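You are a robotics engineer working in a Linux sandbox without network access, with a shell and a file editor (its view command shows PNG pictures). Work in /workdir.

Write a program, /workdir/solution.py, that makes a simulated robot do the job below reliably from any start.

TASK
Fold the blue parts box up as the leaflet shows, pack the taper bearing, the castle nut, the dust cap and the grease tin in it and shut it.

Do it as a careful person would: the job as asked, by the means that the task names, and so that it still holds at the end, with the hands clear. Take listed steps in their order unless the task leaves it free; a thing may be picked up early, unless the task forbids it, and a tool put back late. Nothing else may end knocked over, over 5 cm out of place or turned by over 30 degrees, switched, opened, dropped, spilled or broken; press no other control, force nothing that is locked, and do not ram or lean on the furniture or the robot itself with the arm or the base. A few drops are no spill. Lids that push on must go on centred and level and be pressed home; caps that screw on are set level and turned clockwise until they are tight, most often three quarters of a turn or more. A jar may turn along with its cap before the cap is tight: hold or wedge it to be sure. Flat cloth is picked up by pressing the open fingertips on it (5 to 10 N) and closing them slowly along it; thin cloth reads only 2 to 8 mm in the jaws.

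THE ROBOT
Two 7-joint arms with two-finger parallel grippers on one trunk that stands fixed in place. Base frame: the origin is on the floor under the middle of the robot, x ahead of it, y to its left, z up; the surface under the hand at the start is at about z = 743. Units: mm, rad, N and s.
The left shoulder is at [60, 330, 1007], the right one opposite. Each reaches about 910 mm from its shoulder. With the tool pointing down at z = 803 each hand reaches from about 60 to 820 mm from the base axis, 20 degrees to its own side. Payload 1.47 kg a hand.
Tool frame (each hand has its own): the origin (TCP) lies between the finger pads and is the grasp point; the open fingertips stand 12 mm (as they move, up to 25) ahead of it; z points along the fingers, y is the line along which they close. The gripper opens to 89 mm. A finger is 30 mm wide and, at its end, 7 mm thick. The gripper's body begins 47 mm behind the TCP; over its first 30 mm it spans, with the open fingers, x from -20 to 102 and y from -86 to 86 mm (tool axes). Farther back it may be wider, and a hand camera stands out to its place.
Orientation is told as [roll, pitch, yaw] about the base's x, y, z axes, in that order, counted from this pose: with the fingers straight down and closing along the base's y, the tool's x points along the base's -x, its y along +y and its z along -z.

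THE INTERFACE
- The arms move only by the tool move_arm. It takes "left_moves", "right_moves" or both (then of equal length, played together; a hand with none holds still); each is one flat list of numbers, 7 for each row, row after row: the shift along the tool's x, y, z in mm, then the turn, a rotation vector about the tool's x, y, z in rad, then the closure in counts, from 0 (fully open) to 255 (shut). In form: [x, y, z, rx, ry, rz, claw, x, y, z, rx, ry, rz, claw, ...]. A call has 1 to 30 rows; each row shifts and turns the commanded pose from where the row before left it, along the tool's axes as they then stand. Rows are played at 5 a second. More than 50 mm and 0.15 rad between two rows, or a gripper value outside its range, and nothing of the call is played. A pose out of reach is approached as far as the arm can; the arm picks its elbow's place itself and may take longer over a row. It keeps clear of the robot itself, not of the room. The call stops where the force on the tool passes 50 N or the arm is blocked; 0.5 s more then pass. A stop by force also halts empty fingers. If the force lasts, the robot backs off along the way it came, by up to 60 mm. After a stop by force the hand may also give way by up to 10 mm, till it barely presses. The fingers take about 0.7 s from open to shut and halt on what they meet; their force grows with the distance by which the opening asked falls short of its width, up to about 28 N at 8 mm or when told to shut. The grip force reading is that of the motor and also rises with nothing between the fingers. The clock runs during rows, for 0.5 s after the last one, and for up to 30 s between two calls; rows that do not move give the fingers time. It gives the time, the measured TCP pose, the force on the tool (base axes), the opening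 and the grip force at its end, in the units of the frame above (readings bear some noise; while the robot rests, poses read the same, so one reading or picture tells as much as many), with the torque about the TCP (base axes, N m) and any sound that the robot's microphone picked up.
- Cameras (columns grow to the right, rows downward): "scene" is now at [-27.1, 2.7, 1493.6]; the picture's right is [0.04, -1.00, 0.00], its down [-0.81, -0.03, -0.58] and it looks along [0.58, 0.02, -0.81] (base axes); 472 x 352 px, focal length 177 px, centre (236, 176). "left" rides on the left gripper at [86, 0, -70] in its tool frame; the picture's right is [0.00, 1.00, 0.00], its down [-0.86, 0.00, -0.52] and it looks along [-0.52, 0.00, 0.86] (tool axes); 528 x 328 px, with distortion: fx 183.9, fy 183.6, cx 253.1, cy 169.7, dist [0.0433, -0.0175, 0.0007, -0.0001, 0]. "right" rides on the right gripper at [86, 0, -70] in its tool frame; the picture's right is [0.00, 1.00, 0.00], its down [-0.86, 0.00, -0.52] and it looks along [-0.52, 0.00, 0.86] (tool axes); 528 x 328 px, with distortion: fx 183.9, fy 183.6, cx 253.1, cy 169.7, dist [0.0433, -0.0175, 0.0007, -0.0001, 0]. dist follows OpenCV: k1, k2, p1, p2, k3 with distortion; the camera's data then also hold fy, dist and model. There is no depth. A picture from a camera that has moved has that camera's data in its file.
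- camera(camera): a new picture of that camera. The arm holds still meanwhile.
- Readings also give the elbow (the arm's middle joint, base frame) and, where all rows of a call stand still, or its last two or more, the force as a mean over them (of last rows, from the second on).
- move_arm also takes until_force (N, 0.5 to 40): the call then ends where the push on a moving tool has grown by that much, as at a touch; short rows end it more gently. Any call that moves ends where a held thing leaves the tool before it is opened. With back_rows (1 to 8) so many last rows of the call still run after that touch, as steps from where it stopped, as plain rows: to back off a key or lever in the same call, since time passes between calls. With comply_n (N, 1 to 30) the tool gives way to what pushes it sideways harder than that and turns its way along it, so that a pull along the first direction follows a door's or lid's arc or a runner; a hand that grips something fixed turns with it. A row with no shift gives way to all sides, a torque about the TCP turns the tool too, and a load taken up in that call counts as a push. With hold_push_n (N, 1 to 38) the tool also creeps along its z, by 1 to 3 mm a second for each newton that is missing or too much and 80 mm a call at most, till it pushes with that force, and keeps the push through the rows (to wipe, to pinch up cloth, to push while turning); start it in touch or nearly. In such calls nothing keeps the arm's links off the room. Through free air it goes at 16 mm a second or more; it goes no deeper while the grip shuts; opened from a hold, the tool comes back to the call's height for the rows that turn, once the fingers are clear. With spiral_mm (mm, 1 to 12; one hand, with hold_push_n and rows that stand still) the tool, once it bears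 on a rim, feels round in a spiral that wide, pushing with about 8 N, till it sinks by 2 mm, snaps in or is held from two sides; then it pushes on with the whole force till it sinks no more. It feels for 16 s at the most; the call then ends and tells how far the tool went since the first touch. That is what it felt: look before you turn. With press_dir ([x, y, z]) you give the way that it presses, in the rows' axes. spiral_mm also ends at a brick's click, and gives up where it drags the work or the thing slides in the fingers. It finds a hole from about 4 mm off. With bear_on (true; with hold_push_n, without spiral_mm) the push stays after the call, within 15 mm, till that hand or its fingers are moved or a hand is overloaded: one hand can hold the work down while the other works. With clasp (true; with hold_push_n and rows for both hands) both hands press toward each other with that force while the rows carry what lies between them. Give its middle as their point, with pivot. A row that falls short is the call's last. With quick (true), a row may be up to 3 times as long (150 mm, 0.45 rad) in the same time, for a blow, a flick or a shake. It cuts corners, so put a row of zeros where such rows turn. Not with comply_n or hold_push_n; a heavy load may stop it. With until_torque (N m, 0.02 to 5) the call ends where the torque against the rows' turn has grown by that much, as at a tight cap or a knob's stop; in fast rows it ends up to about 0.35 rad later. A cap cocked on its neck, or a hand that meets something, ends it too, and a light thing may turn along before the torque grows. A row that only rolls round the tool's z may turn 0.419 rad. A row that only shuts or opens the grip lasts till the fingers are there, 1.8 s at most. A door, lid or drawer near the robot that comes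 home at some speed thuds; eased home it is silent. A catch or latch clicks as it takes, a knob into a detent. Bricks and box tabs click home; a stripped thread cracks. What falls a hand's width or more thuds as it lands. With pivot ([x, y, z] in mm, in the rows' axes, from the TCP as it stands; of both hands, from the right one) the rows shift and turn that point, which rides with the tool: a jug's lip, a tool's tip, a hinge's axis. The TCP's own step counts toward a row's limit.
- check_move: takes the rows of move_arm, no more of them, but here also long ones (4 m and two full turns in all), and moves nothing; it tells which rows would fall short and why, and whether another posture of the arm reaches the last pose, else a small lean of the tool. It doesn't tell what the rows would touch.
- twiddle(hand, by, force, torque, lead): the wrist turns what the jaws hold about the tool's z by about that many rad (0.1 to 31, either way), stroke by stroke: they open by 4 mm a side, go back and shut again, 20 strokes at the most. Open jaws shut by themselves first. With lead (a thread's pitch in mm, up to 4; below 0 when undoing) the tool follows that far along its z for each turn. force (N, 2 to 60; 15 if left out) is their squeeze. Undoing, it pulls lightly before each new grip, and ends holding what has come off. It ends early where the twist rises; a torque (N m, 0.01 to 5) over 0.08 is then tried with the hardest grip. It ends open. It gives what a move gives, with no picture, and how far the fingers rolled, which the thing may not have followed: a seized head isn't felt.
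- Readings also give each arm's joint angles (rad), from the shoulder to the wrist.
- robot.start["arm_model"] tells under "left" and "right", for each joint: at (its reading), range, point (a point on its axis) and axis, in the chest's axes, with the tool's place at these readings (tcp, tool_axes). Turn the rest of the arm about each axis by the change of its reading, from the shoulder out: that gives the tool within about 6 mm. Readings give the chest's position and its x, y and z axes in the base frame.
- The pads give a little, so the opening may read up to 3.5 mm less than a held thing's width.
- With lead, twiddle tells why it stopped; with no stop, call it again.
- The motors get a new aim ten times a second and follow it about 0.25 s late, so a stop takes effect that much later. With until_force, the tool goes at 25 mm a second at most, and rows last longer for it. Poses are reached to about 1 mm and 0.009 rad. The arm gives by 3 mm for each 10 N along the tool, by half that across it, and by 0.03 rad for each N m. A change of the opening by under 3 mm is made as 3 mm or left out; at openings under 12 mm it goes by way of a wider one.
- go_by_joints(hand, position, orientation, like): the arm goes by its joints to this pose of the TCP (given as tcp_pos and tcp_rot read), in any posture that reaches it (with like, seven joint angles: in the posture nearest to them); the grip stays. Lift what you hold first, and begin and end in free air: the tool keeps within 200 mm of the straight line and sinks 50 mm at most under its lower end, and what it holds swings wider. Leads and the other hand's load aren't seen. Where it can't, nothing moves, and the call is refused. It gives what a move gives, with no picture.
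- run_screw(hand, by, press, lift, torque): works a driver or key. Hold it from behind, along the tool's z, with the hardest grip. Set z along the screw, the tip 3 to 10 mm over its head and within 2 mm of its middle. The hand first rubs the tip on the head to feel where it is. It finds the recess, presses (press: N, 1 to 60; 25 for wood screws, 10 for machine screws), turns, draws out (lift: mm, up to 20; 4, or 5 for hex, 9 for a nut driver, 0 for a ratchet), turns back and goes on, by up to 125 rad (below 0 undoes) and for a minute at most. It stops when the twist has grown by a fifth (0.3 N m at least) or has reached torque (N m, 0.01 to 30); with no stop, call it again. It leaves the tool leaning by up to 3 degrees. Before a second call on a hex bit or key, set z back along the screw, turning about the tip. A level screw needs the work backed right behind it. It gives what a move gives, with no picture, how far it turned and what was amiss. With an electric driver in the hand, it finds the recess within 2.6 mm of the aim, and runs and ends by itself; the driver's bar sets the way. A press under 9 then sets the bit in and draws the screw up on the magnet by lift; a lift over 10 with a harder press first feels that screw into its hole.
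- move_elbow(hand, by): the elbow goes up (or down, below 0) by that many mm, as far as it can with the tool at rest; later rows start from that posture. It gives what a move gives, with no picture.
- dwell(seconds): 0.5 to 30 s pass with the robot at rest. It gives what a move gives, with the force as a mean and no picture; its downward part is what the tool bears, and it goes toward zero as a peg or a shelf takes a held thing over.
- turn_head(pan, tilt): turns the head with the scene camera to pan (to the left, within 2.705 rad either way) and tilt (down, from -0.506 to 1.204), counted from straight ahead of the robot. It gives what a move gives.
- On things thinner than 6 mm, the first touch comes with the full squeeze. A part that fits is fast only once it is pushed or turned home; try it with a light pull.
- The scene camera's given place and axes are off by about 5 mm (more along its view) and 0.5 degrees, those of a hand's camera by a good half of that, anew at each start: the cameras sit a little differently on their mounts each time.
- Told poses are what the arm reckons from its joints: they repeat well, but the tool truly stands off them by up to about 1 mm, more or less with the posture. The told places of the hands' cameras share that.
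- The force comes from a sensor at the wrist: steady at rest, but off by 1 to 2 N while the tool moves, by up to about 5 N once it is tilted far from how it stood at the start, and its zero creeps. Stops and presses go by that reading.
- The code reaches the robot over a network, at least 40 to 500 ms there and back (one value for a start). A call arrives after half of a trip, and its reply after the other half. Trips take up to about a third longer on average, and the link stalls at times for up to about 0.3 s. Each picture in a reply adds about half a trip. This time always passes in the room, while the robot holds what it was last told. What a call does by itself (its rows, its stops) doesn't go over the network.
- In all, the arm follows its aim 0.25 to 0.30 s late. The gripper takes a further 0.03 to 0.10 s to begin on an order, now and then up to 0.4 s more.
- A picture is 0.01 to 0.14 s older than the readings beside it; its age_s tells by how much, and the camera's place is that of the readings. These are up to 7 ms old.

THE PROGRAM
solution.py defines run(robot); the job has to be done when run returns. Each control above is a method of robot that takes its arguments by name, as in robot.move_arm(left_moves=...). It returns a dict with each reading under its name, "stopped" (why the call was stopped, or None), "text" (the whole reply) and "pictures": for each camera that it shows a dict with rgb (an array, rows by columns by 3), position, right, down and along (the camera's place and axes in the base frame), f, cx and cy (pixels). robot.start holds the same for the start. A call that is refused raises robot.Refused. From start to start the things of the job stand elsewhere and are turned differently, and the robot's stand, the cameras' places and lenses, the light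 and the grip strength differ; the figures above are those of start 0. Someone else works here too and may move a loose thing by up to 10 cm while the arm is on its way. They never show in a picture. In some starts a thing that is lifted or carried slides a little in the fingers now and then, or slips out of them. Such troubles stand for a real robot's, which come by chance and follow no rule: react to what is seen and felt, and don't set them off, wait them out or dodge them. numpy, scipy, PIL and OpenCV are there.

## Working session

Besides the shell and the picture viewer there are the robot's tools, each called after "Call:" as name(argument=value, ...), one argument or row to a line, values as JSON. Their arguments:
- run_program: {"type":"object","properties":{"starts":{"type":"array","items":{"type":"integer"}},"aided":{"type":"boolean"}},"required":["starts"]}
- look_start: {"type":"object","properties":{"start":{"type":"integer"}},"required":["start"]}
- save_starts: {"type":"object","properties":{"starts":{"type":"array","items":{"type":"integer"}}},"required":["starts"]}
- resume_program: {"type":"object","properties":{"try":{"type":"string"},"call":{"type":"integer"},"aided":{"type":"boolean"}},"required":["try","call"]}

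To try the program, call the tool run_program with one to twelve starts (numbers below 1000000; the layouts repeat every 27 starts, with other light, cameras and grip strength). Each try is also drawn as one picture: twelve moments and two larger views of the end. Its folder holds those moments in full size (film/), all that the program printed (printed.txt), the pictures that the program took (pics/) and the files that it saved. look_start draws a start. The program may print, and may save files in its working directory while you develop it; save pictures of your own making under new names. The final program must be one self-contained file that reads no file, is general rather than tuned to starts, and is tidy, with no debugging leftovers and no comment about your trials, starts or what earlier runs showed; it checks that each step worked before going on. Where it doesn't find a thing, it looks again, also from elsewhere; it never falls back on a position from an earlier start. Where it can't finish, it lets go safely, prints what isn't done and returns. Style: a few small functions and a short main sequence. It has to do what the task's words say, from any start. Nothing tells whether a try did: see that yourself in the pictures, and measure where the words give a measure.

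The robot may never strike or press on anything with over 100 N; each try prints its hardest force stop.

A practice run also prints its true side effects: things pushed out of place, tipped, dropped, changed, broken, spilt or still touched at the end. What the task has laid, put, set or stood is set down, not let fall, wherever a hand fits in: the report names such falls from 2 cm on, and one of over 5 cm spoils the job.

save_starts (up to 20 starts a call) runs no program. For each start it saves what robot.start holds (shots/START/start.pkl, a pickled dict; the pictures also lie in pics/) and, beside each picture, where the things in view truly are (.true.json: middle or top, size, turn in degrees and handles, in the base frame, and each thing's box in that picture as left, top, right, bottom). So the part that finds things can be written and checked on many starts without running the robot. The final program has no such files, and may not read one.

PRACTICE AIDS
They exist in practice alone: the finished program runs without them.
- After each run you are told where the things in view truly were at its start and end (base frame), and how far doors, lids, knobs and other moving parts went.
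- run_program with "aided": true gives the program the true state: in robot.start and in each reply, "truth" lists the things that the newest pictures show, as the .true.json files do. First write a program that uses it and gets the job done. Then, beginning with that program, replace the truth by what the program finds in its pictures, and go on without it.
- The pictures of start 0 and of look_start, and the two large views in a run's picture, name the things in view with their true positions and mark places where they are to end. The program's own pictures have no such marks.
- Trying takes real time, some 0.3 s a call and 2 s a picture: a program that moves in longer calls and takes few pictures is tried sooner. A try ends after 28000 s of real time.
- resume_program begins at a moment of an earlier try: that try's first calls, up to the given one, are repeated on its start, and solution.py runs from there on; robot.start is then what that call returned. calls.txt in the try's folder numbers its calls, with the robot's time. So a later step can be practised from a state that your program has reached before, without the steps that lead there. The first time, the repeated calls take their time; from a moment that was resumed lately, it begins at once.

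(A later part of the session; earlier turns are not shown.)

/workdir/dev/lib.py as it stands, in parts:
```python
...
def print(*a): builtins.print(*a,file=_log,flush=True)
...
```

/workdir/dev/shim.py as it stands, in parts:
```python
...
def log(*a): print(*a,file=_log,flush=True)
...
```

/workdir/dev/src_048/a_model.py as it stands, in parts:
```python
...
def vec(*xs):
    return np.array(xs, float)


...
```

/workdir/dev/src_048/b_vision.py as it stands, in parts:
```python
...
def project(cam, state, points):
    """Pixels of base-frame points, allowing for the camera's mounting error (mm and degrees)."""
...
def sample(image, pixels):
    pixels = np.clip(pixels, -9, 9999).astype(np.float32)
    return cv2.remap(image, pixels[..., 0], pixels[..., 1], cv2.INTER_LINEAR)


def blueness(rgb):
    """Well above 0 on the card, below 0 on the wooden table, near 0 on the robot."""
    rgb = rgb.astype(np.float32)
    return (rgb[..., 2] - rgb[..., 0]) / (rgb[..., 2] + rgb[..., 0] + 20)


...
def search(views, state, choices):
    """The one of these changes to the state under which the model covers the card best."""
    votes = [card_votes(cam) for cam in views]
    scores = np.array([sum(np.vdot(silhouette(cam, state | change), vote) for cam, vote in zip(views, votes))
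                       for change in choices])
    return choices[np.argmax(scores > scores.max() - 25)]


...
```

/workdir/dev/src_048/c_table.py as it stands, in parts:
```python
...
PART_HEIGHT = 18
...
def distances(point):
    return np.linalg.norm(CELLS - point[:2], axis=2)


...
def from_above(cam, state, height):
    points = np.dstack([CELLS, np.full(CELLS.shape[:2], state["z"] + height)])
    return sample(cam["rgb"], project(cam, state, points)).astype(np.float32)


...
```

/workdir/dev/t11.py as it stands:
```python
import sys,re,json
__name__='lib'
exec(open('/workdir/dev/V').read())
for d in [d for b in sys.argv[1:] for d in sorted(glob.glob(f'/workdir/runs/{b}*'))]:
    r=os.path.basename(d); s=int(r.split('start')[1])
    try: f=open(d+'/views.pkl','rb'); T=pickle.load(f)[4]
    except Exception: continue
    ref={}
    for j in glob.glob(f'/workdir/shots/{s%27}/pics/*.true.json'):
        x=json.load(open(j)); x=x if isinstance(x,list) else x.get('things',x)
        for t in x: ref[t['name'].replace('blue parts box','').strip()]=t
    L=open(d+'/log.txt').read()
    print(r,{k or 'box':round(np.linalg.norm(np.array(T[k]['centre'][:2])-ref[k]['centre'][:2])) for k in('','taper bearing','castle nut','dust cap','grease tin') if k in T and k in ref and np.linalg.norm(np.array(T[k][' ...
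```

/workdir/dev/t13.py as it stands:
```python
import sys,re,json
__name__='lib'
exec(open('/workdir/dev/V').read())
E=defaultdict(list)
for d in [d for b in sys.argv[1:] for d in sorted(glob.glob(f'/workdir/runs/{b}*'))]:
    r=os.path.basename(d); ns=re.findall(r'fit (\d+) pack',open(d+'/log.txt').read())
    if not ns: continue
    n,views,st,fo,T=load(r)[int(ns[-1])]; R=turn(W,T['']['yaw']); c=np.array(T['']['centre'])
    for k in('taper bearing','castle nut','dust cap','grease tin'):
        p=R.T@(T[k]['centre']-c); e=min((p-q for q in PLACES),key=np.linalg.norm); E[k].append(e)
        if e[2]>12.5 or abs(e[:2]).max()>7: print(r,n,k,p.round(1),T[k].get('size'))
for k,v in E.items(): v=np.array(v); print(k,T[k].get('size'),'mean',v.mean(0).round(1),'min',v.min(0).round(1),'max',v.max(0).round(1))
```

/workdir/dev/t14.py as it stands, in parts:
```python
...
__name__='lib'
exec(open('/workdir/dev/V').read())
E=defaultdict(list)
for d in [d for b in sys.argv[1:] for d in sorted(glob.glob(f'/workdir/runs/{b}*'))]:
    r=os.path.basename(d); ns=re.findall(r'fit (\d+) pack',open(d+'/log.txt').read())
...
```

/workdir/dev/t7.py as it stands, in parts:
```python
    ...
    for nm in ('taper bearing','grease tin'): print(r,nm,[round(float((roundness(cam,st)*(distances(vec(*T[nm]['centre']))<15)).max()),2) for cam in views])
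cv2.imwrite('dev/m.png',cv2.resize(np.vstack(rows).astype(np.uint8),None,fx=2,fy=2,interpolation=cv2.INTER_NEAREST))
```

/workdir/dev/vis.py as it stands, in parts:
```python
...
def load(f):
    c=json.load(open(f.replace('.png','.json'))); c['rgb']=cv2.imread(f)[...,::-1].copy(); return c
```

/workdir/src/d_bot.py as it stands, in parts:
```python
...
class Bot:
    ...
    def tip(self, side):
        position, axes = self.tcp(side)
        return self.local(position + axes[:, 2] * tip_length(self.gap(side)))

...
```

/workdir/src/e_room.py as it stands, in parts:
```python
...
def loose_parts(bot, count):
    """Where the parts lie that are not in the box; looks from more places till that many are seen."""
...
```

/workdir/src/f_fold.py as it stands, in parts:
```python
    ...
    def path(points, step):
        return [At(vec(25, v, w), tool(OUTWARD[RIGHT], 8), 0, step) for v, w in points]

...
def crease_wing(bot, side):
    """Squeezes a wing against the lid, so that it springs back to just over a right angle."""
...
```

Call:
run_program(
  starts=[52,56,58,59,61,64,66,67],
  aided=true,
)

```text
start 52: the program ran to its end; ended at 958 s after 454 calls; force stops 0; side effects: none; picture: runs/051_start52/film.png
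truly, at the start (base frame, mm): blue parts box middle [600.0, 6.0, 751.0], turned -121.0 degrees; taper bearing middle [702.0, 266.0, 757.0], turned 110.0 degrees; blue parts box inside top [602.0, 5.0, 752.0], turned -121.0 degrees; castle nut middle [730.0, 170.0, 758.0], turned -32.0 degrees; dust cap middle [489.0, -210.0, 758.0], turned 165.0 degrees; grease tin middle [613.0, -286.0, 758.0], turned -89.0 degrees; blue parts box right front ear middle [453.0, -55.0, 751.0], turned to -0.0 degrees (shut 90.0, open 0.0); blue parts box right side middle [535.0, -104.0, 751.0], turned to 0.0 degrees (shut 90.0, open 0.0); blue parts box right back ear middle [614.0, -151.0, 751.0], turned to 0.0 degrees (shut 90.0, open 0.0); blue parts box front wall middle [520.0, 54.0, 751.0], turned to -0.0 degrees (shut 90.0, open 0.0); blue parts box wall top middle [499.0, 66.0, 751.0], turned to -0.0 degrees (shut 90.0, open 0.0); blue parts box right lid wing middle [698.0, -190.0, 751.0], turned to 0.0 degrees (shut 90.0, open 0.0); blue parts box inner wall middle [478.0, 79.0, 751.0], turned to 0.0 degrees (shut 90.0, open 0.0); blue parts box back wall middle [680.0, -42.0, 751.0], turned to -0.0 degrees (shut 90.0, open 0.0)
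truly, at the end (base frame, mm): blue parts box inside top [496.0, -1.0, 752.0], turned -90.0 degrees; blue parts box right side middle [494.0, -108.0, 772.0], turned to 89.8 degrees (shut 90.0, open 0.0); blue parts box right lid wing middle [499.0, -103.0, 775.0], turned to 90.2 degrees (shut 90.0, open 0.0); blue parts box left side middle [495.0, 105.0, 772.0], turned to 90.1 degrees (shut 90.0, open 0.0); blue parts box left lid wing middle [500.0, 99.0, 775.0], turned to 94.0 degrees (shut 90.0, open 0.0); blue parts box wall top middle [426.0, -1.0, 794.0], turned to 87.9 degrees (shut 90.0, open 0.0); blue parts box lid middle [502.0, -1.0, 791.0], turned to 94.7 degrees (shut 90.0, open 0.0); blue parts box inner wall middle [430.0, -1.0, 773.0], turned to 91.1 degrees (shut 90.0, open 0.0); blue parts box front wall middle [423.0, -1.0, 772.0], turned to 89.3 degrees (shut 90.0, open 0.0); blue parts box back wall middle [567.0, -2.0, 772.0], turned to 87.2 degrees (shut 90.0, open 0.0)
truly, parts that move: blue parts box right front ear turns from 90 (shut) to 0 (open) degrees: -0 at the start, -75.8 to 143.3 on the way, 89.5 at the end; blue parts box right side turns from 90 (shut) to 0 (open) degrees: 0 at the start, 0 to 159.8 on the way, 89.8 at the end; blue parts box right back ear turns from 90 (shut) to 0 (open) degrees: 0 at the start, -75.8 to 143 on the way, 89.3 at the end; blue parts box front wall turns from 90 (shut) to 0 (open) degrees: -0 at the start, -0 to 90.6 on the way, 89.3 at the end; blue parts box wall top turns from 90 (shut) to 0 (open) degrees: -0 at the start, -0 to 98 on the way, 87.9 at the end; blue parts box right lid wing turns from 90 (shut) to 0 (open) degrees: 0 at the start, -0.4 to 160.3 on the way, 90.2 at the end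; blue parts box inner wall turns from 90 (shut) to 0 (open) degrees: 0 at the start, 0 to 108.9 on the way, 91.1 at the end; blue parts box back wall turns from 90 (shut) to 0 (open) degrees: -0 at the start, -0.8 to 90.6 on the way, 87.2 at the end
The box is folded, packed and shut.

start 56: the program ran to its end; ended at 1113 s after 512 calls; force stops 0; side effects: none; picture: runs/051_start56/film.png
truly, at the start (base frame, mm): blue parts box middle [585.0, -35.0, 746.0], turned -129.0 degrees; taper bearing middle [653.0, 172.0, 753.0], turned -28.0 degrees; blue parts box inside top [587.0, -36.0, 748.0], turned -129.0 degrees; castle nut middle [631.0, 254.0, 754.0], turned -111.0 degrees; dust cap middle [686.0, -326.0, 754.0], turned 88.0 degrees; grease tin middle [498.0, -248.0, 754.0], turned 50.0 degrees; blue parts box right back ear middle [576.0, -193.0, 746.0], turned to 0.0 degrees (shut 90.0, open 0.0); blue parts box right side middle [505.0, -135.0, 746.0], turned to 0.0 degrees (shut 90.0, open 0.0); blue parts box right lid wing middle [654.0, -243.0, 746.0], turned to 0.0 degrees (shut 90.0, open 0.0); blue parts box right front ear middle [431.0, -74.0, 746.0], turned to -0.0 degrees (shut 90.0, open 0.0); blue parts box inner wall middle [475.0, 55.0, 746.0], turned to 0.0 degrees (shut 90.0, open 0.0); blue parts box wall top middle [494.0, 39.0, 746.0], turned to -0.0 degrees (shut 90.0, open 0.0); blue parts box front wall middle [513.0, 24.0, 746.0], turned to -0.0 degrees (shut 90.0, open 0.0); blue parts box back wall middle [658.0, -94.0, 746.0], turned to -0.0 degrees (shut 90.0, open 0.0); blue parts box lid middle [726.0, -150.0, 746.0], turned to 0.0 degrees (shut 90.0, open 0.0); blue parts box left front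 ear middle [592.0, 124.0, 746.0], turned to -0.0 degrees (shut 90.0, open 0.0)
truly, at the end (base frame, mm): blue parts box inside top [468.0, -8.0, 748.0], turned -93.0 degrees; blue parts box left side middle [471.0, 99.0, 768.0], turned to 90.0 degrees (shut 90.0, open 0.0); blue parts box right side middle [461.0, -114.0, 768.0], turned to 90.4 degrees (shut 90.0, open 0.0); blue parts box left lid wing middle [476.0, 92.0, 771.0], turned to 95.4 degrees (shut 90.0, open 0.0); blue parts box right lid wing middle [466.0, -108.0, 771.0], turned to 95.0 degrees (shut 90.0, open 0.0); blue parts box wall top middle [397.0, -4.0, 789.0], turned to 87.6 degrees (shut 90.0, open 0.0); blue parts box lid middle [473.0, -8.0, 788.0], turned to 94.3 degrees (shut 90.0, open 0.0); blue parts box lid flap middle [406.0, -5.0, 769.0], turned to 85.2 degrees (shut 90.0, open 0.0); blue parts box inner wall middle [401.0, -4.0, 769.0], turned to 91.4 degrees (shut 90.0, open 0.0); blue parts box front wall middle [394.0, -4.0, 768.0], turned to 89.3 degrees (shut 90.0, open 0.0); blue parts box back wall middle [539.0, -11.0, 768.0], turned to 87.2 degrees (shut 90.0, open 0.0)
truly, parts that move: blue parts box right back ear turns from 90 (shut) to 0 (open) degrees: 0 at the start, -74.4 to 146.9 on the way, 89.4 at the end; blue parts box right side turns from 90 (shut) to 0 (open) degrees: 0 at the start, 0 to 159.4 on the way, 90.4 at the end; blue parts box right lid wing turns from 90 (shut) to 0 (open) degrees: 0 at the start, -1 to 163.2 on the way, 95 at the end; blue parts box right front ear turns from 90 (shut) to 0 (open) degrees: -0 at the start, -74.4 to 142.8 on the way, 89.6 at the end; blue parts box inner wall turns from 90 (shut) to 0 (open) degrees: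 0 at the start, 0 to 108.4 on the way, 91.4 at the end; blue parts box wall top turns from 90 (shut) to 0 (open) degrees: -0 at the start, -0 to 98 on the way, 87.6 at the end; blue parts box front wall turns from 90 (shut) to 0 (open) degrees: -0 at the start, -0 to 90.6 on the way, 89.3 at the end; blue parts box back wall turns from 90 (shut) to 0 (open) degrees: -0 at the start, -0.8 to 90.6 on the way, 87.2 at the end
The box is folded, packed and shut.

start 58: the program ran to its end; ended at 894 s after 454 calls; force stops 0; side effects: none; picture: runs/051_start58/film.png
truly, at the start (base frame, mm): blue parts box middle [573.0, 79.0, 750.0], turned -104.0 degrees; taper bearing middle [611.0, 325.0, 757.0], turned -111.0 degrees; blue parts box inside top [575.0, 79.0, 752.0], turned -104.0 degrees; castle nut middle [392.0, 250.0, 758.0], turned -77.0 degrees; dust cap middle [465.0, -143.0, 758.0], turned 50.0 degrees; grease tin middle [758.0, -242.0, 758.0], turned 136.0 degrees; blue parts box right front ear middle [450.0, -22.0, 750.0], turned to -0.0 degrees (shut 90.0, open 0.0); blue parts box right side middle [542.0, -45.0, 750.0], turned to 0.0 degrees (shut 90.0, open 0.0); blue parts box inner wall middle [435.0, 114.0, 750.0], turned to 0.0 degrees (shut 90.0, open 0.0); blue parts box wall top middle [459.0, 108.0, 750.0], turned to -0.0 degrees (shut 90.0, open 0.0); blue parts box left front ear middle [512.0, 226.0, 750.0], turned to -0.0 degrees (shut 90.0, open 0.0); blue parts box right back ear middle [632.0, -67.0, 750.0], turned to 0.0 degrees (shut 90.0, open 0.0); blue parts box front wall middle [483.0, 102.0, 750.0], turned to -0.0 degrees (shut 90.0, open 0.0); blue parts box left side middle [604.0, 204.0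, 750.0], turned to 0.0 degrees (shut 90.0, open 0.0); blue parts box right lid wing middle [723.0, -80.0, 750.0], turned to 0.0 degrees (shut 90.0, open 0.0); blue parts box back wall middle [664.0, 57.0, 750.0], turned to -0.0 degrees (shut 90.0, open 0.0)
truly, at the end (base frame, mm): blue parts box inside top [478.0, 1.0, 752.0], turned -93.0 degrees; blue parts box right side middle [470.0, -105.0, 772.0], turned to 90.6 degrees (shut 90.0, open 0.0); blue parts box right lid wing middle [475.0, -100.0, 775.0], turned to 93.8 degrees (shut 90.0, open 0.0); blue parts box left side middle [483.0, 107.0, 772.0], turned to 90.6 degrees (shut 90.0, open 0.0); blue parts box left lid wing middle [487.0, 101.0, 775.0], turned to 93.6 degrees (shut 90.0, open 0.0); blue parts box wall top middle [408.0, 5.0, 794.0], turned to 87.8 degrees (shut 90.0, open 0.0); blue parts box lid middle [484.0, 0.0, 791.0], turned to 94.5 degrees (shut 90.0, open 0.0); blue parts box inner wall middle [412.0, 5.0, 773.0], turned to 91.2 degrees (shut 90.0, open 0.0); blue parts box front wall middle [405.0, 5.0, 772.0], turned to 89.3 degrees (shut 90.0, open 0.0); blue parts box back wall middle [549.0, -4.0, 772.0], turned to 87.2 degrees (shut 90.0, open 0.0)
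truly, parts that move: blue parts box right front ear turns from 90 (shut) to 0 (open) degrees: -0 at the start, -75.9 to 141.9 on the way, 89.6 at the end; blue parts box right side turns from 90 (shut) to 0 (open) degrees: 0 at the start, 0 to 159.8 on the way, 90.6 at the end; blue parts box inner wall turns from 90 (shut) to 0 (open) degrees: 0 at the start, 0 to 109.2 on the way, 91.2 at the end; blue parts box wall top turns from 90 (shut) to 0 (open) degrees: -0 at the start, -0 to 98.5 on the way, 87.8 at the end; blue parts box left front ear turns from 90 (shut) to 0 (open) degrees: -0 at the start, -75.8 to 144.4 on the way, 89.6 at the end; blue parts box right back ear turns from 90 (shut) to 0 (open) degrees: 0 at the start, -75.8 to 149.8 on the way, 89.4 at the end; blue parts box front wall turns from 90 (shut) to 0 (open) degrees: -0 at the start, -0 to 90.6 on the way, 89.3 at the end; blue parts box left side turns from 90 (shut) to 0 (open) degrees: 0 at the start, 0 to 159.8 on the way, 90.6 at the end
The box is folded, packed and shut.

start 59: the program ran to its end; ended at 1130 s after 525 calls; force stops 0; side effects: none; picture: runs/051_start59/film.png
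truly, at the start (base frame, mm): blue parts box middle [549.0, 29.0, 746.0], turned 116.0 degrees; taper bearing middle [475.0, 227.0, 752.0], turned 130.0 degrees; blue parts box inside top [548.0, 29.0, 747.0], turned 116.0 degrees; castle nut middle [397.0, 179.0, 753.0], turned -57.0 degrees; dust cap middle [635.0, -215.0, 753.0], turned 58.0 degrees; grease tin middle [749.0, -175.0, 753.0], turned 129.0 degrees; blue parts box left lid wing middle [437.0, -158.0, 746.0], turned to 0.0 degrees (shut 90.0, open 0.0); blue parts box left back ear middle [523.0, -126.0, 746.0], turned to 0.0 degrees (shut 90.0, open 0.0); blue parts box right side middle [492.0, 144.0, 746.0], turned to 0.0 degrees (shut 90.0, open 0.0); blue parts box right back ear middle [409.0, 103.0, 746.0], turned to 0.0 degrees (shut 90.0, open 0.0); blue parts box lid middle [387.0, -51.0, 746.0], turned to -0.0 degrees (shut 90.0, open 0.0); blue parts box lid flap middle [312.0, -88.0, 746.0], turned to -0.0 degrees (shut 90.0, open 0.0); blue parts box left side middle [606.0, -85.0, 746.0], turned to 0.0 degrees (shut 90.0, open 0.0); blue parts box right front ear middle [578.0, 186.0, 746.0], turned to 0.0 degrees (shut 90.0, open 0.0); blue parts box right lid wing middle [332.0, 54.0, 746.0], turned to 0.0 degrees (shut 90.0, open 0.0); blue parts box back wall middle [466.0, -12.0, 746.0], turned to -0.0 degrees (shut 90.0, open 0.0)
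truly, at the end (base frame, mm): blue parts box inside top [481.0, 1.0, 747.0], turned -92.0 degrees; blue parts box right side middle [476.0, -105.0, 767.0], turned to 90.4 degrees (shut 90.0, open 0.0); blue parts box right lid wing middle [481.0, -100.0, 771.0], turned to 95.4 degrees (shut 90.0, open 0.0); blue parts box left side middle [484.0, 107.0, 767.0], turned to 90.0 degrees (shut 90.0, open 0.0); blue parts box left lid wing middle [488.0, 101.0, 771.0], turned to 94.5 degrees (shut 90.0, open 0.0); blue parts box wall top middle [411.0, 3.0, 789.0], turned to 88.8 degrees (shut 90.0, open 0.0); blue parts box lid middle [487.0, 1.0, 787.0], turned to 94.3 degrees (shut 90.0, open 0.0); blue parts box inner wall middle [415.0, 3.0, 768.0], turned to 90.2 degrees (shut 90.0, open 0.0); blue parts box front wall middle [408.0, 3.0, 767.0], turned to 89.3 degrees (shut 90.0, open 0.0); blue parts box back wall middle [552.0, -2.0, 767.0], turned to 87.2 degrees (shut 90.0, open 0.0); leaflet middle [763.0, 421.0, 877.0], turned -78.0 degrees
truly, parts that move: blue parts box left lid wing turns from 90 (shut) to 0 (open) degrees: 0 at the start, -0.1 to 162.8 on the way, 94.5 at the end; blue parts box left back ear turns from 90 (shut) to 0 (open) degrees: 0 at the start, -74.2 to 147.7 on the way, 89.3 at the end; blue parts box right side turns from 90 (shut) to 0 (open) degrees: 0 at the start, 0 to 159.5 on the way, 90.4 at the end; blue parts box right back ear turns from 90 (shut) to 0 (open) degrees: 0 at the start, -74.9 to 146.2 on the way, 89.4 at the end; blue parts box lid turns from 90 (shut) to 0 (open) degrees: -0 at the start, -0.1 to 94.3 on the way, 94.3 at the end; blue parts box lid flap turns from 90 (shut) to 0 (open) degrees: -0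 at the start, -1.6 to 96.8 on the way, 85.2 at the end; blue parts box left side turns from 90 (shut) to 0 (open) degrees: 0 at the start, 0 to 159.3 on the way, 90 at the end; blue parts box right front ear turns from 90 (shut) to 0 (open) degrees: 0 at the start, -75 to 143.5 on the way, 89.6 at the end
The box is folded, packed and shut.

start 61: the program ran to its end; ended at 973 s after 438 calls; force stops 0; side effects: none; picture: runs/051_start61/film.png
truly, at the start (base frame, mm): blue parts box middle [494.0, -93.0, 742.0], turned -110.0 degrees; taper bearing middle [693.0, 131.0, 748.0], turned 129.0 degrees; blue parts box inside top [495.0, -94.0, 743.0], turned -110.0 degrees; castle nut middle [550.0, 182.0, 749.0], turned -177.0 degrees; dust cap middle [474.0, -337.0, 749.0], turned 166.0 degrees; grease tin middle [640.0, -393.0, 749.0], turned -177.0 degrees; blue parts box left front ear middle [447.0, 60.0, 742.0], turned to -0.0 degrees (shut 90.0, open 0.0); blue parts box left side middle [537.0, 28.0, 742.0], turned to 0.0 degrees (shut 90.0, open 0.0); blue parts box wall top middle [382.0, -53.0, 742.0], turned to -0.0 degrees (shut 90.0, open 0.0); blue parts box inner wall middle [360.0, -45.0, 742.0], turned to 0.0 degrees (shut 90.0, open 0.0); blue parts box front wall middle [406.0, -61.0, 742.0], turned to -0.0 degrees (shut 90.0, open 0.0); blue parts box right side middle [450.0, -214.0, 742.0], turned to 0.0 degrees (shut 90.0, open 0.0); blue parts box right back ear middle [537.0, -245.0, 742.0], turned to 0.0 degrees (shut 90.0, open 0.0); blue parts box left back ear middle [624.0, -4.0, 742.0], turned to 0.0 degrees (shut 90.0, open 0.0); blue parts box right front ear middle [361.0, -181.0, 742.0], turned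 to -0.0 degrees (shut 90.0, open 0.0); blue parts box right lid wing middle [627.0, -266.0, 742.0], turned to 0.0 degrees (shut 90.0, open 0.0)
truly, at the end (base frame, mm): blue parts box inside top [453.0, -52.0, 743.0], turned -95.0 degrees; blue parts box right lid wing middle [447.0, -152.0, 767.0], turned to 94.1 degrees (shut 90.0, open 0.0); blue parts box right side middle [442.0, -157.0, 763.0], turned to 90.5 degrees (shut 90.0, open 0.0); blue parts box left side middle [461.0, 55.0, 763.0], turned to 90.4 degrees (shut 90.0, open 0.0); blue parts box left lid wing middle [465.0, 49.0, 767.0], turned to 93.6 degrees (shut 90.0, open 0.0); blue parts box wall top middle [383.0, -45.0, 785.0], turned to 88.1 degrees (shut 90.0, open 0.0); blue parts box lid middle [458.0, -52.0, 783.0], turned to 94.2 degrees (shut 90.0, open 0.0); blue parts box lid flap middle [391.0, -46.0, 764.0], turned to 85.4 degrees (shut 90.0, open 0.0); blue parts box inner wall middle [387.0, -45.0, 764.0], turned to 90.9 degrees (shut 90.0, open 0.0); blue parts box front wall middle [380.0, -45.0, 763.0], turned to 89.3 degrees (shut 90.0, open 0.0); blue parts box back wall middle [524.0, -58.0, 763.0], turned to 87.2 degrees (shut 90.0, open 0.0)
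truly, parts that move: blue parts box left front ear turns from 90 (shut) to 0 (open) degrees: -0 at the start, -75.7 to 144.2 on the way, 89.6 at the end; blue parts box left side turns from 90 (shut) to 0 (open) degrees: 0 at the start, 0 to 159.8 on the way, 90.4 at the end; blue parts box wall top turns from 90 (shut) to 0 (open) degrees: -0 at the start, -0 to 98.5 on the way, 88.1 at the end; blue parts box inner wall turns from 90 (shut) to 0 (open) degrees: 0 at the start, 0 to 108.8 on the way, 90.9 at the end; blue parts box front wall turns from 90 (shut) to 0 (open) degrees: -0 at the start, -0 to 90.6 on the way, 89.3 at the end; blue parts box right side turns from 90 (shut) to 0 (open) degrees: 0 at the start, 0 to 159.6 on the way, 90.5 at the end; blue parts box right back ear turns from 90 (shut) to 0 (open) degrees: 0 at the start, -75.2 to 146.9 on the way, 89.4 at the end; blue parts box left back ear turns from 90 (shut) to 0 (open) degrees: 0 at the start, -75.7 to 147.5 on the way, 89.4 at the end
The box is folded, packed and shut.

start 64: the program ran to its end; ended at 922 s after 441 calls; force stops 0; side effects: none; picture: runs/051_start64/film.png
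truly, at the start (base frame, mm): blue parts box middle [457.0, -6.0, 740.0], turned -82.0 degrees; taper bearing middle [395.0, 199.0, 747.0], turned 149.0 degrees; blue parts box inside top [459.0, -6.0, 742.0], turned -82.0 degrees; castle nut middle [522.0, 265.0, 748.0], turned -80.0 degrees; dust cap middle [546.0, -264.0, 748.0], turned 8.0 degrees; grease tin middle [637.0, -224.0, 748.0], turned 71.0 degrees; blue parts box right front ear middle [381.0, -147.0, 740.0], turned to -0.0 degrees (shut 90.0, open 0.0); blue parts box right side middle [476.0, -133.0, 740.0], turned to 0.0 degrees (shut 90.0, open 0.0); blue parts box left side middle [438.0, 121.0, 740.0], turned to 0.0 degrees (shut 90.0, open 0.0); blue parts box left front ear middle [344.0, 107.0, 740.0], turned to -0.0 degrees (shut 90.0, open 0.0); blue parts box left back ear middle [530.0, 134.0, 740.0], turned to 0.0 degrees (shut 90.0, open 0.0); blue parts box right back ear middle [567.0, -119.0, 740.0], turned to 0.0 degrees (shut 90.0, open 0.0); blue parts box front wall middle [365.0, -20.0, 740.0], turned to -0.0 degrees (shut 90.0, open 0.0); blue parts box wall top middle [340.0, -23.0, 740.0], turned to -0.0 degrees (shut 90.0, open 0.0); blue parts box inner wall middle [316.0, -27.0, 740.0], turned to 0.0 degrees (shut 90.0, open 0.0); blue parts box left lid wing middle [622.0, 138.0, 740.0], turned to 0.0 degrees (shut 90.0, open 0.0)
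truly, at the end (base frame, mm): blue parts box inside top [481.0, -36.0, 742.0], turned -94.0 degrees; blue parts box right side middle [471.0, -142.0, 762.0], turned to 90.3 degrees (shut 90.0, open 0.0); blue parts box right lid wing middle [476.0, -137.0, 765.0], turned to 93.9 degrees (shut 90.0, open 0.0); blue parts box left side middle [487.0, 70.0, 762.0], turned to 90.7 degrees (shut 90.0, open 0.0); blue parts box wall top middle [411.0, -31.0, 784.0], turned to 87.4 degrees (shut 90.0, open 0.0); blue parts box lid middle [486.0, -36.0, 781.0], turned to 94.8 degrees (shut 90.0, open 0.0); blue parts box inner wall middle [415.0, -31.0, 763.0], turned to 91.6 degrees (shut 90.0, open 0.0); blue parts box front wall middle [408.0, -30.0, 762.0], turned to 89.3 degrees (shut 90.0, open 0.0); blue parts box back wall middle [552.0, -42.0, 762.0], turned to 87.2 degrees (shut 90.0, open 0.0); leaflet middle [861.0, 302.0, 872.0], turned -106.0 degrees
truly, parts that move: blue parts box right front ear turns from 90 (shut) to 0 (open) degrees: -0 at the start, -76.1 to 139.7 on the way, 89.5 at the end; blue parts box right side turns from 90 (shut) to 0 (open) degrees: 0 at the start, 0 to 159.9 on the way, 90.3 at the end; blue parts box left side turns from 90 (shut) to 0 (open) degrees: 0 at the start, 0 to 159.3 on the way, 90.7 at the end; blue parts box left front ear turns from 90 (shut) to 0 (open) degrees: -0 at the start, -74.3 to 141.9 on the way, 89.6 at the end; blue parts box left back ear turns from 90 (shut) to 0 (open) degrees: 0 at the start, -74.3 to 147 on the way, 89.4 at the end; blue parts box right back ear turns from 90 (shut) to 0 (open) degrees: 0 at the start, -76 to 144.8 on the way, 89.4 at the end; blue parts box front wall turns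 from 90 (shut) to 0 (open) degrees: -0 at the start, -0 to 90.6 on the way, 89.3 at the end; blue parts box wall top turns from 90 (shut) to 0 (open) degrees: -0 at the start, -0 to 98.5 on the way, 87.4 at the end
The box is folded, packed and shut.

start 66: the program ran to its end; ended at 932 s after 460 calls; force stops 0; side effects: none; picture: runs/051_start66/film.png
truly, at the start (base frame, mm): blue parts box middle [472.0, -176.0, 732.0], turned -91.0 degrees; taper bearing middle [493.0, 88.0, 739.0], turned -37.0 degrees; blue parts box inside top [474.0, -176.0, 734.0], turned -91.0 degrees; castle nut middle [664.0, 45.0, 740.0], turned 115.0 degrees; dust cap middle [600.0, -386.0, 740.0], turned 14.0 degrees; grease tin middle [377.0, -446.0, 740.0], turned -49.0 degrees; blue parts box right front ear middle [375.0, -302.0, 732.0], turned to -0.0 degrees (shut 90.0, open 0.0); blue parts box inner wall middle [330.0, -174.0, 732.0], turned to 0.0 degrees (shut 90.0, open 0.0); blue parts box wall top middle [354.0, -174.0, 732.0], turned to -0.0 degrees (shut 90.0, open 0.0); blue parts box front wall middle [379.0, -174.0, 732.0], turned to -0.0 degrees (shut 90.0, open 0.0); blue parts box right side middle [471.0, -304.0, 732.0], turned to 0.0 degrees (shut 90.0, open 0.0); blue parts box left side middle [474.0, -48.0, 732.0], turned to 0.0 degrees (shut 90.0, open 0.0); blue parts box left front ear middle [379.0, -46.0, 732.0], turned to -0.0 degrees (shut 90.0, open 0.0); blue parts box left back ear middle [567.0, -49.0, 732.0], turned to 0.0 degrees (shut 90.0, open 0.0); blue parts box right back ear middle [563.0, -305.0, 732.0], turned to 0.0 degrees (shut 90.0, open 0.0); blue parts box left lid wing middle [658.0, -60.0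, 732.0], turned to 0.0 degrees (shut 90.0, open 0.0)
truly, at the end (base frame, mm): blue parts box middle [447.0, 0.0, 732.0], turned -89.0 degrees; blue parts box inside top [448.0, 0.0, 734.0], turned -89.0 degrees; blue parts box right lid wing middle [453.0, -101.0, 757.0], turned to 93.5 degrees (shut 90.0, open 0.0); blue parts box right side middle [448.0, -107.0, 754.0], turned to 90.3 degrees (shut 90.0, open 0.0); blue parts box left side middle [445.0, 106.0, 754.0], turned to 90.1 degrees (shut 90.0, open 0.0); blue parts box left lid wing middle [450.0, 101.0, 758.0], turned to 94.0 degrees (shut 90.0, open 0.0); blue parts box lid middle [454.0, 0.0, 774.0], turned to 94.3 degrees (shut 90.0, open 0.0); blue parts box wall top middle [378.0, -1.0, 775.0], turned to 89.4 degrees (shut 90.0, open 0.0); blue parts box lid flap middle [386.0, -1.0, 755.0], turned to 85.2 degrees (shut 90.0, open 0.0); blue parts box inner wall middle [382.0, -1.0, 754.0], turned to 89.7 degrees (shut 90.0, open 0.0); blue parts box front wall middle [375.0, -1.0, 754.0], turned to 89.3 degrees (shut 90.0, open 0.0); blue parts box back wall middle [519.0, 1.0, 754.0], turned to 87.2 degrees (shut 90.0, open 0.0)
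truly, parts that move: blue parts box right front ear turns from 90 (shut) to 0 (open) degrees: -0 at the start, -75.2 to 143.3 on the way, 89.6 at the end; blue parts box inner wall turns from 90 (shut) to 0 (open) degrees: 0 at the start, 0 to 109.7 on the way, 89.7 at the end; blue parts box wall top turns from 90 (shut) to 0 (open) degrees: -0 at the start, -0 to 98.5 on the way, 89.4 at the end; blue parts box front wall turns from 90 (shut) to 0 (open) degrees: -0 at the start, -0 to 90.6 on the way, 89.3 at the end; blue parts box right side turns from 90 (shut) to 0 (open) degrees: 0 at the start, 0 to 159.6 on the way, 90.3 at the end; blue parts box left side turns from 90 (shut) to 0 (open) degrees: 0 at the start, 0 to 159.4 on the way, 90.1 at the end; blue parts box left front ear turns from 90 (shut) to 0 (open) degrees: -0 at the start, -74.5 to 142.3 on the way, 89.5 at the end; blue parts box left back ear turns from 90 (shut) to 0 (open) degrees: 0 at the start, -74.5 to 143.9 on the way, 89.4 at the end
The box is folded, packed and shut.

start 67: the program ran to its end; ended at 989 s after 467 calls; force stops 0; side effects: none; picture: runs/051_start67/film.png
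truly, at the start (base frame, mm): blue parts box middle [515.0, 3.0, 741.0], turned -110.0 degrees; taper bearing middle [390.0, 279.0, 748.0], turned 67.0 degrees; blue parts box inside top [517.0, 3.0, 743.0], turned -110.0 degrees; castle nut middle [610.0, 269.0, 748.0], turned 41.0 degrees; dust cap middle [333.0, -181.0, 749.0], turned 34.0 degrees; grease tin middle [556.0, -246.0, 749.0], turned 179.0 degrees; blue parts box left front ear middle [470.0, 157.0, 741.0], turned to -0.0 degrees (shut 90.0, open 0.0); blue parts box left side middle [560.0, 123.0, 741.0], turned to 0.0 degrees (shut 90.0, open 0.0); blue parts box inner wall middle [381.0, 53.0, 741.0], turned to 0.0 degrees (shut 90.0, open 0.0); blue parts box wall top middle [404.0, 45.0, 741.0], turned to -0.0 degrees (shut 90.0, open 0.0); blue parts box front wall middle [428.0, 36.0, 741.0], turned to -0.0 degrees (shut 90.0, open 0.0); blue parts box right side middle [470.0, -117.0, 741.0], turned to 0.0 degrees (shut 90.0, open 0.0); blue parts box left back ear middle [646.0, 91.0, 741.0], turned to 0.0 degrees (shut 90.0, open 0.0); blue parts box right front ear middle [381.0, -83.0, 741.0], turned to -0.0 degrees (shut 90.0, open 0.0); blue parts box right back ear middle [557.0, -149.0, 741.0], turned to 0.0 degrees (shut 90.0, open 0.0); blue parts box back wall middle [602.0, -29.0, 741.0], turned to -0.0 degrees (shut 90.0, open 0.0)
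truly, at the end (base frame, mm): blue parts box inside top [475.0, -11.0, 743.0], turned -92.0 degrees; blue parts box right side middle [469.0, -118.0, 763.0], turned to 90.6 degrees (shut 90.0, open 0.0); blue parts box right lid wing middle [474.0, -113.0, 766.0], turned to 93.1 degrees (shut 90.0, open 0.0); blue parts box left side middle [477.0, 95.0, 763.0], turned to 90.7 degrees (shut 90.0, open 0.0); blue parts box left lid wing middle [481.0, 90.0, 766.0], turned to 93.1 degrees (shut 90.0, open 0.0); blue parts box lid middle [480.0, -12.0, 782.0], turned to 94.5 degrees (shut 90.0, open 0.0); blue parts box wall top middle [404.0, -9.0, 784.0], turned to 87.6 degrees (shut 90.0, open 0.0); blue parts box inner wall middle [408.0, -9.0, 763.0], turned to 91.4 degrees (shut 90.0, open 0.0); blue parts box front wall middle [401.0, -9.0, 763.0], turned to 89.3 degrees (shut 90.0, open 0.0); blue parts box back wall middle [546.0, -14.0, 763.0], turned to 87.2 degrees (shut 90.0, open 0.0); leaflet middle [810.0, 340.0, 872.0], turned -98.0 degrees
truly, parts that move: blue parts box left front ear turns from 90 (shut) to 0 (open) degrees: -0 at the start, -74.3 to 141.1 on the way, 89.6 at the end; blue parts box left side turns from 90 (shut) to 0 (open) degrees: 0 at the start, 0 to 159.3 on the way, 90.7 at the end; blue parts box inner wall turns from 90 (shut) to 0 (open) degrees: 0 at the start, 0 to 108.8 on the way, 91.4 at the end; blue parts box wall top turns from 90 (shut) to 0 (open) degrees: -0 at the start, -0 to 98.5 on the way, 87.6 at the end; blue parts box front wall turns from 90 (shut) to 0 (open) degrees: -0 at the start, -0 to 90.6 on the way, 89.3 at the end; blue parts box right side turns from 90 (shut) to 0 (open) degrees: 0 at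 the start, 0 to 159.8 on the way, 90.6 at the end; blue parts box left back ear turns from 90 (shut) to 0 (open) degrees: 0 at the start, -74.2 to 147.5 on the way, 89.4 at the end; blue parts box right front ear turns from 90 (shut) to 0 (open) degrees: -0 at the start, -75.8 to 142.3 on the way, 89.6 at the end
The box is folded, packed and shut.
```

```bash
cd /workdir && cp -r src dev/src_051; python3 dev/t13.py 051; python3 dev/t11.py 051; dev/M 051 | head -13; grep -E 'crease_wing|fold_wing' runs/051_start52/log.txt | cut -c1-130; grep -E 'crease_wing|fold_wing' runs/049_start27/log.txt | tail -13| cut -c1-130; grep -h 'fit.*crease_wing' runs/04[89]*/log.txt runs/05*/log.txt | grep -oE '[LR]LW [0-9]+/[0-9]+' | sort | awk '{printf "%s%s ", substr($1,1,1),$2}'
```

```text
taper bearing [52.0, 52.0, 16.0] mean [ 0.5 -1.9  9.6] min [-0.7 -3.7  9. ] max [ 2.5  1.4 10. ]
castle nut [33.0, 35.0, 18.0] mean [ 0.4 -3.7 10.5] min [-1.  -4.9 10. ] max [ 1.8 -2.  11. ]
dust cap [51.0, 51.0, 18.0] mean [-1.  -1.3 10.6] min [-2.  -3.8 10. ] max [-0.5  0.5 11. ]
grease tin [50.0, 50.0, 18.0] mean [-1.2  3.5 10.6] min [-2.   2.3 10. ] max [-0.2  4.5 11. ]
051_start52 {} misses 0 unseen 0 clicks 2 slips 0
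051_start56 {} misses 1 unseen 0 clicks 2 slips 1
051_start58 {} misses 1 unseen 0 clicks 2 slips 0
051_start59 {} misses 0 unseen 0 clicks 2 slips 0
051_start61 {} misses 1 unseen 0 clicks 2 slips 0
051_start64 {} misses 0 unseen 0 clicks 2 slips 0
051_start66 {} misses 0 unseen 0 clicks 2 slips 0
051_start67 {} misses 1 unseen 0 clicks 2 slips 0
loose_parts 65 n min 528.0 err med [0.6 1.6 0.3] max [1.2 3.2 0.6]
make_room 23 n min 586.0 err med [0.5 0.6 0.3] max [1.2 3.8 0.5]
calibrate_cameras 8 n min 410.0 err med [0.8 0.4 0.2] max [1.  2.6 0.5]
fold_tray 24 n min 134.0 err med [0.6 0.7 0.2] max [1.5 1.6 0.8]
fold_side 16 n min 123.0 err med [0.4 0.7 0.4] max [2.  1.3 0.8]
fold_ear 32 n min 100.0 err med [0.6 1.  0.3] max [1.8 3.8 1. ]
fold_front_wall 16 n min 174.0 err med [0.8 1.2 0.3] max [1.9 3.3 1. ]
fold_back_ears 24 n min 247.0 err med [0.6 2.2 0.2] max [2.3 3.7 1. ]
fold_lid_flaps 16 n min 204.0 err med [0.8 2.4 0.4] max [1.6 3.7 1. ]
crease_wing 16 n min 167.0 err med [0.8 2.6 0.3] max [1.5 4.2 0.8]
put_in 32 n min 274.0 err med [0.6 2.1 0.5] max [2.2 6.5 1.2]
pack 32 n min 299.0 err med [0.7 1.9 0.4] max [1.4 2.7 0.8]
lid_opening 24 n min 206.0 err med [0.8 1.8 0.4] max [6.2 3.4 1.3]
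 .269 586s fold_wing:1103 r [ 96.  52. 131.] F[-3.  0.  0.] g3.2 BW=81 RLW=104
 .270 590s fold_wing:1104 
 .271 592s fold_wing:1105 r [112.2  54.3 131. ] F[-1. -0.  1.] g2.8 RLW=60
 .273 598s crease_wing:1088 r [140.6  68.  127.6] F[1. 0. 1.] g24.8 
 .274 602s crease_wing:1089 r [ 79.   63.8 127.2] F[ 2. -1.  1.] g25.5 RLW=138
 .275 604s crease_wing:1090 r [ 79.1  67.2 127.5] F[2. 0. 1.] g14.0 RLW=160
 .276 610s crease_wing:1091 
 .277 612s crease_wing:1092 r [ 78.4  49.2 127.1] F[1. 0. 1.] g51.5 RLW=91
 .278 615s crease_wing:1093 r [149.9  49.8 214.7] F[-0.  0.  0.] g88.8 
fit 280 crease_wing n=236 err [0.4 0.8] -0.1 RLW 88/91 BW 82/81 lid 7/7
 .281 618s fold_wing:1109 r [189.3 -30.3 199.1] F[ 0.  0. -0.] g88.8 
 .282 621s fold_wing:1110 r [190.5 -60.  169.9] F[ 0. -0.  1.] g88.8 
 .292 646s fold_wing:1103 l [-96.1  52.1 131.3] F[ 3. -2.  1.] g3.2 LLW=105
 .293 650s fold_wing:1104 
 .294 652s fold_wing:1105 l [-112.5   53.6  131. ] F[ 3. -1.  2.] g3.2 LLW=60
 .296 658s crease_wing:1088 l [-140.5   67.6  129.1] F[ 0. -0.  1.] g24.8 
 .297 662s crease_wing:1089 l [-80.3  64.4 127.9] F[-1. -2.  2.] g25.2 LLW=141
 .298 664s crease_wing:1090 l [-79.8  68.  127.9] F[ 2. -1.  1.] g12.8 LLW=163
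 .299 670s crease_wing:1091 
 .300 671s crease_wing:1092 l [-80.5  50.2 128.1] F[ 0. -0.  1.] g52.0 LLW=95
 .301 675s crease_wing:1093 l [-149.2   50.1  215.1] F[ 0. -0.  1.] g88.5 
fit 303 crease_wing n=195 err [1.1 1.3] -0.5 LLW 96/95 BW 81/81 lid 8/7
 .304 678s fold_wing:1109 l [-190.7  -30.2  199.7] F[-0. -0.  0.] g88.5 
 .305 681s fold_wing:1110 l [-190.   -59.7  170.5] F[ 0. -1.  1.] g88.5 
 .283 582s fold_wing:1090 r [190.4 -60.4 170.2] F[ 1.  0. -1.] g88.8 
 .293 606s fold_wing:1083 l [-94.5  51.1 131.7] F[ 4. -2.  1.] g3.2 LLW=104
 .294 609s fold_wing:1084 
 .295 612s fold_wing:1085 l [-112.5   53.2  131.4] F[ 3. -2.  0.] g3.2 LLW=60
 .297 617s crease_wing:1068 l [-139.6   67.2  128.3] F[ 0. -0.  0.] g24.8 
 .298 621s crease_wing:1069 l [-81.2  65.  127.5] F[-3. -1.  0.] g25.2 LLW=141
 .299 623s crease_wing:1070 l [-80.2  67.6 127.2] F[-2. -1.  0.] g14.5 LLW=157
 .300 628s crease_wing:1071 
 .301 630s crease_wing:1072 l [-79.5  49.5 127.7] F[ 0. -0.  0.] g51.5 LLW=92
 .302 634s crease_wing:1073 l [-149.9   49.6  215.3] F[ 0. -0.  0.] g88.8 
fit 304 crease_wing n=214 err [ 0.7 -0.2] -0.1 LLW 96/92 BW 81/81 lid 9/7
 .305 636s fold_wing:1089 l [-190.5  -31.4  199.5] F[ 0. -1.  0.] g88.8 
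 .306 639s fold_wing:1090 l [-190.   -60.1  170.3] F[ 0. -0.  0.] g88.8 
L100/97 L100/97 L88/91 L89/97 L90/94 L94/95 L94/96 L95/94 L95/94 L95/95 L95/95 L95/95 L96/92 L96/94 L96/95 L96/95 L96/95 L96/95 L96/95 L96/95 L96/96 L96/97 L97/95 L97/95 L97/95 L97/95 L97/96 L98/97 L99/96 L99/98 R101/96 R101/97 R101/99 R102/95 R88/91 R91/94 R93/93 R93/94 R94/95 R95/94 R95/96 R96/95 R96/95 R96/95 R96/95 R96/95 R96/95 R96/96 R96/97 R97/94 R97/95 R98/95 R98/95 R98/95 R98/95 R98/97 R99/95 R99/96 R99/96 R99/97 
```

```bash
cd /workdir && python3 - <<'EOF'
import glob,re,numpy as np
v=[]
for f in sorted(glob.glob('runs/04[89]*/log.txt')+glob.glob('runs/05*/log.txt')):
    L=open(f).read().split('\n')
    for i,l in enumerate(L):
        m=re.match(r'fit \d+ crease_wing.*LW (\d+)/(\d+)',l)
        if m:
            c=[x for x in L[:i] if x.startswith(' .') and 'crease_wing' in x][-4]
            g=re.search(r'\[([^]]*)\] F.* g(\S+).*LW=(\d+)',c)
            if g: v.append((float(g[2]),abs(float(g[1].split()[0])),int(g[3]),int(m[2]),int(m[1])))
v=np.array(sorted(v)); print(len(v)); print(v[:6].T,v[-10:].T,sep='\n'); print(np.corrcoef(v.T).round(2)[3]); print(v[np.argsort(v[:,3])][[0,1,2,3,4,-3,-2,-1]].T)
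EOF
```

```text
60
[[ 10.5  10.8  11.5  12.   12.   12. ]
 [ 78.6  79.6  79.3  77.8  78.   78.3]
 [167.  166.  166.  164.  165.  165. ]
 [ 99.   98.   97.   97.   97.   97. ]
 [101.   99.  101.   99.  100.   98. ]]
[[ 14.4  14.4  14.4  14.5  14.8  14.8  14.8  14.8  14.8  15.1]
 [ 78.9  79.1  79.4  80.2  78.1  78.1  78.3  78.6  78.8  79.5]
 [160.  160.  161.  157.  160.  160.  160.  160.  160.  160. ]
 [ 94.   95.   95.   92.   94.   94.   94.   94.   94.   94. ]
 [ 96.   98.   96.   96.   91.   93.   90.   97.   95.   95. ]]
[-0.75 -0.17  0.85  1.    0.61]
[[ 14.   14.   14.5  13.3  14.3  12.3  10.8  10.5]
 [ 79.1  79.8  80.2  79.5  78.9  78.6  79.6  78.6]
 [160.  160.  157.  163.  160.  164.  166.  167. ]
 [ 91.   91.   92.   93.   94.   97.   98.   99. ]
 [ 88.   88.   96.   93.   95.   96.   99.  101. ]]
```

```bash
cd /workdir && cat > dev/t15.py <<'EOF'
import sys,re,json
__name__='lib'
exec(open('/workdir/dev/V').read())
K=('taper bearing','castle nut','dust cap','grease tin'); out=[]
for d in [d for b in sys.argv[1:] for d in sorted(glob.glob(f'/workdir/runs/{b}*'))]:
    r=os.path.basename(d); L=open(d+'/log.txt').read()
    if 'STEP pack' not in L: continue
    D=load(r)
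    for n,ps in re.findall(r'fit (\d+) loose_parts.*\nparts (.*)',L[L.index('STEP pack'):]):
        n,views,st,fo,T=D[int(n)]; st=defaultdict(float,st)
        P=[(vec(float(x),float(y),st['z']),k) for x,y,k in re.findall(r'\[\s*(\S+)\s+(\S+)\]([a-z]+)',ps)]
        out.append((r,n,views,dict(st),P))
pickle.dump(out,open('dev/kinds.pkl','wb'))
rows=[]
for r,n,views,st,P in [o for o in out if len(o[4])==4][::3][:10]:
    st=defaultdict(float,st); g=np.mgrid[-40:40:1.,-40:40:1.,14:15].T[0]; row=[]
    for k in('ing','nut','cap','tin'):
        p=[q for q,kk in P if kk==k][0]; cam=min(views[1:],key=lambda c:np.linalg.norm(c['position'][:2]-p[:2]))
        row+=[sample(c['rgb'],project(c,st,p+g)) for c in(cam,views[0])]
    rows.append(np.hstack(row))
cv2.imwrite('dev/m.png',np.vstack(rows)[...,::-1]); print(len(out))
EOF
python3 dev/t15.py 047 048 049 050 051
```

```text
142
```

View /workdir/dev/m.png

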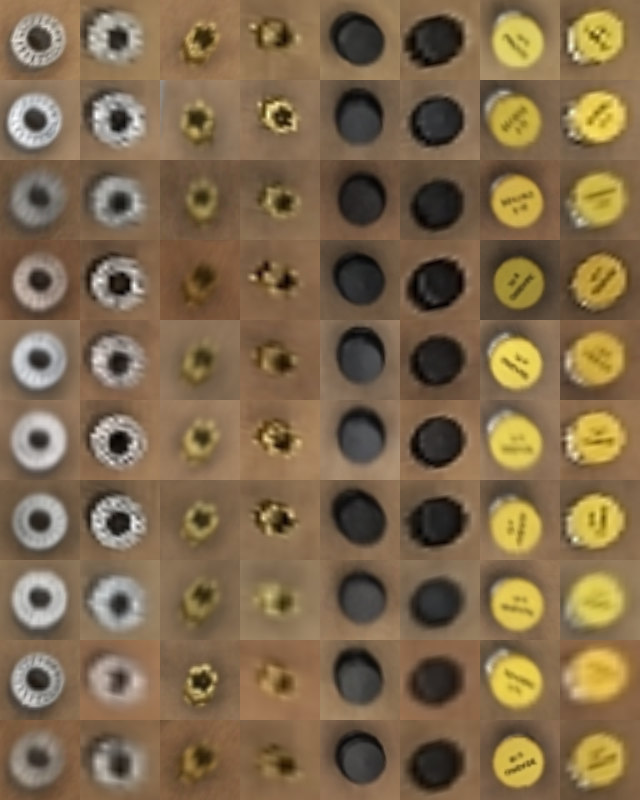

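```bash
cd /workdir && cat > dev/t16.py <<'EOF'
__name__='lib'
exec(open('/workdir/dev/V').read())
E=defaultdict(list)
for r,n,views,st,P in pickle.load(open('dev/kinds.pkl','rb')):
    st=defaultdict(float,st); maps=[from_above(c,st,PART_HEIGHT) for c in views]
    for p,k in P:
        d=distances(p); f=[]
        for m in maps:
            a,b=m[d<18].mean(0),np.median(m[abs(d-42)<6],0); f.append((blueness(a),(a[1]-b[1])/(a[1]+b[1]+1)))
        E[k].append((*np.median(f,0),r,n))
for k,v in E.items():
    a=np.array([x[:2] for x in v]); print(k,len(a),np.percentile(a,[0,5,50,95,100],axis=0).round(2).T.tolist())
C={k:np.median([x[:2] for x in v],0) for k,v in E.items()}
for k,v in E.items():
    for x in v:
        b=min(C,key=lambda c:np.linalg.norm(C[c]-x[:2]))
        if b!=k: print(k,b,x)
EOF
python3 dev/t16.py
```

```text
nut 84 [[-0.35, -0.34, -0.28, -0.22, -0.21], [-0.11, -0.09, -0.05, -0.01, 0.02]]
tin 99 [[-0.46, -0.45, -0.43, -0.35, 0.01], [-0.45, 0.22, 0.25, 0.28, 0.29]]
ing 90 [[-0.1, -0.07, -0.03, 0.01, 0.02], [-0.2, -0.04, 0.04, 0.1, 0.12]]
cap 88 [[-0.16, -0.13, -0.05, 0.02, 0.03], [-0.46, -0.45, -0.28, -0.21, -0.16]]
tin ing (np.float32(0.008988676), np.float32(0.1473687), '049_start43', 415)
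tin cap (np.float32(-0.12252414), np.float32(-0.44518465), '051_start58', 406)
ing cap (np.float32(-0.040060192), np.float32(-0.2031761), '051_start61', 302)
ing cap (np.float32(-0.035370305), np.float32(-0.16700111), '051_start61', 327)
cap nut (np.float32(-0.1614476), np.float32(-0.15873481), '051_start67', 344)
```

```bash
cd /workdir && sed -i 's/maps=\[from_above(c,st,PART_HEIGHT) for c in views\]/&; ro=[roundness(c,st) for c in views]/; s/np.median(f,0),r,n/f[np.argmax([value_at(x,p) for x in ro])],r,n/' dev/t16.py && python3 dev/t16.py
```

```text
nut 84 [[-0.38, -0.34, -0.28, -0.25, -0.21], [-0.13, -0.08, -0.04, 0.02, 0.04]]
tin 99 [[-0.5, -0.49, -0.44, -0.37, 0.02], [-0.17, 0.21, 0.26, 0.29, 0.37]]
ing 90 [[-0.14, -0.09, -0.04, 0.02, 0.03], [-0.07, -0.03, 0.03, 0.15, 0.15]]
cap 88 [[-0.17, -0.13, -0.02, 0.03, 0.04], [-0.53, -0.49, -0.39, -0.21, -0.2]]
tin ing (np.float32(0.018728174), np.float32(0.3734132), '049_start43', 415)
tin nut (np.float32(-0.14544474), np.float32(-0.16819373), '051_start58', 406)
```

```bash
cd /workdir && sed -n '/^fit 393/,/STEP shut/p' runs/051_start58/log.txt | grep -v survey | cut -c1-120 | head -24; dev/V 051_start58 1.6 406 plain
```

```text
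(no output)
```

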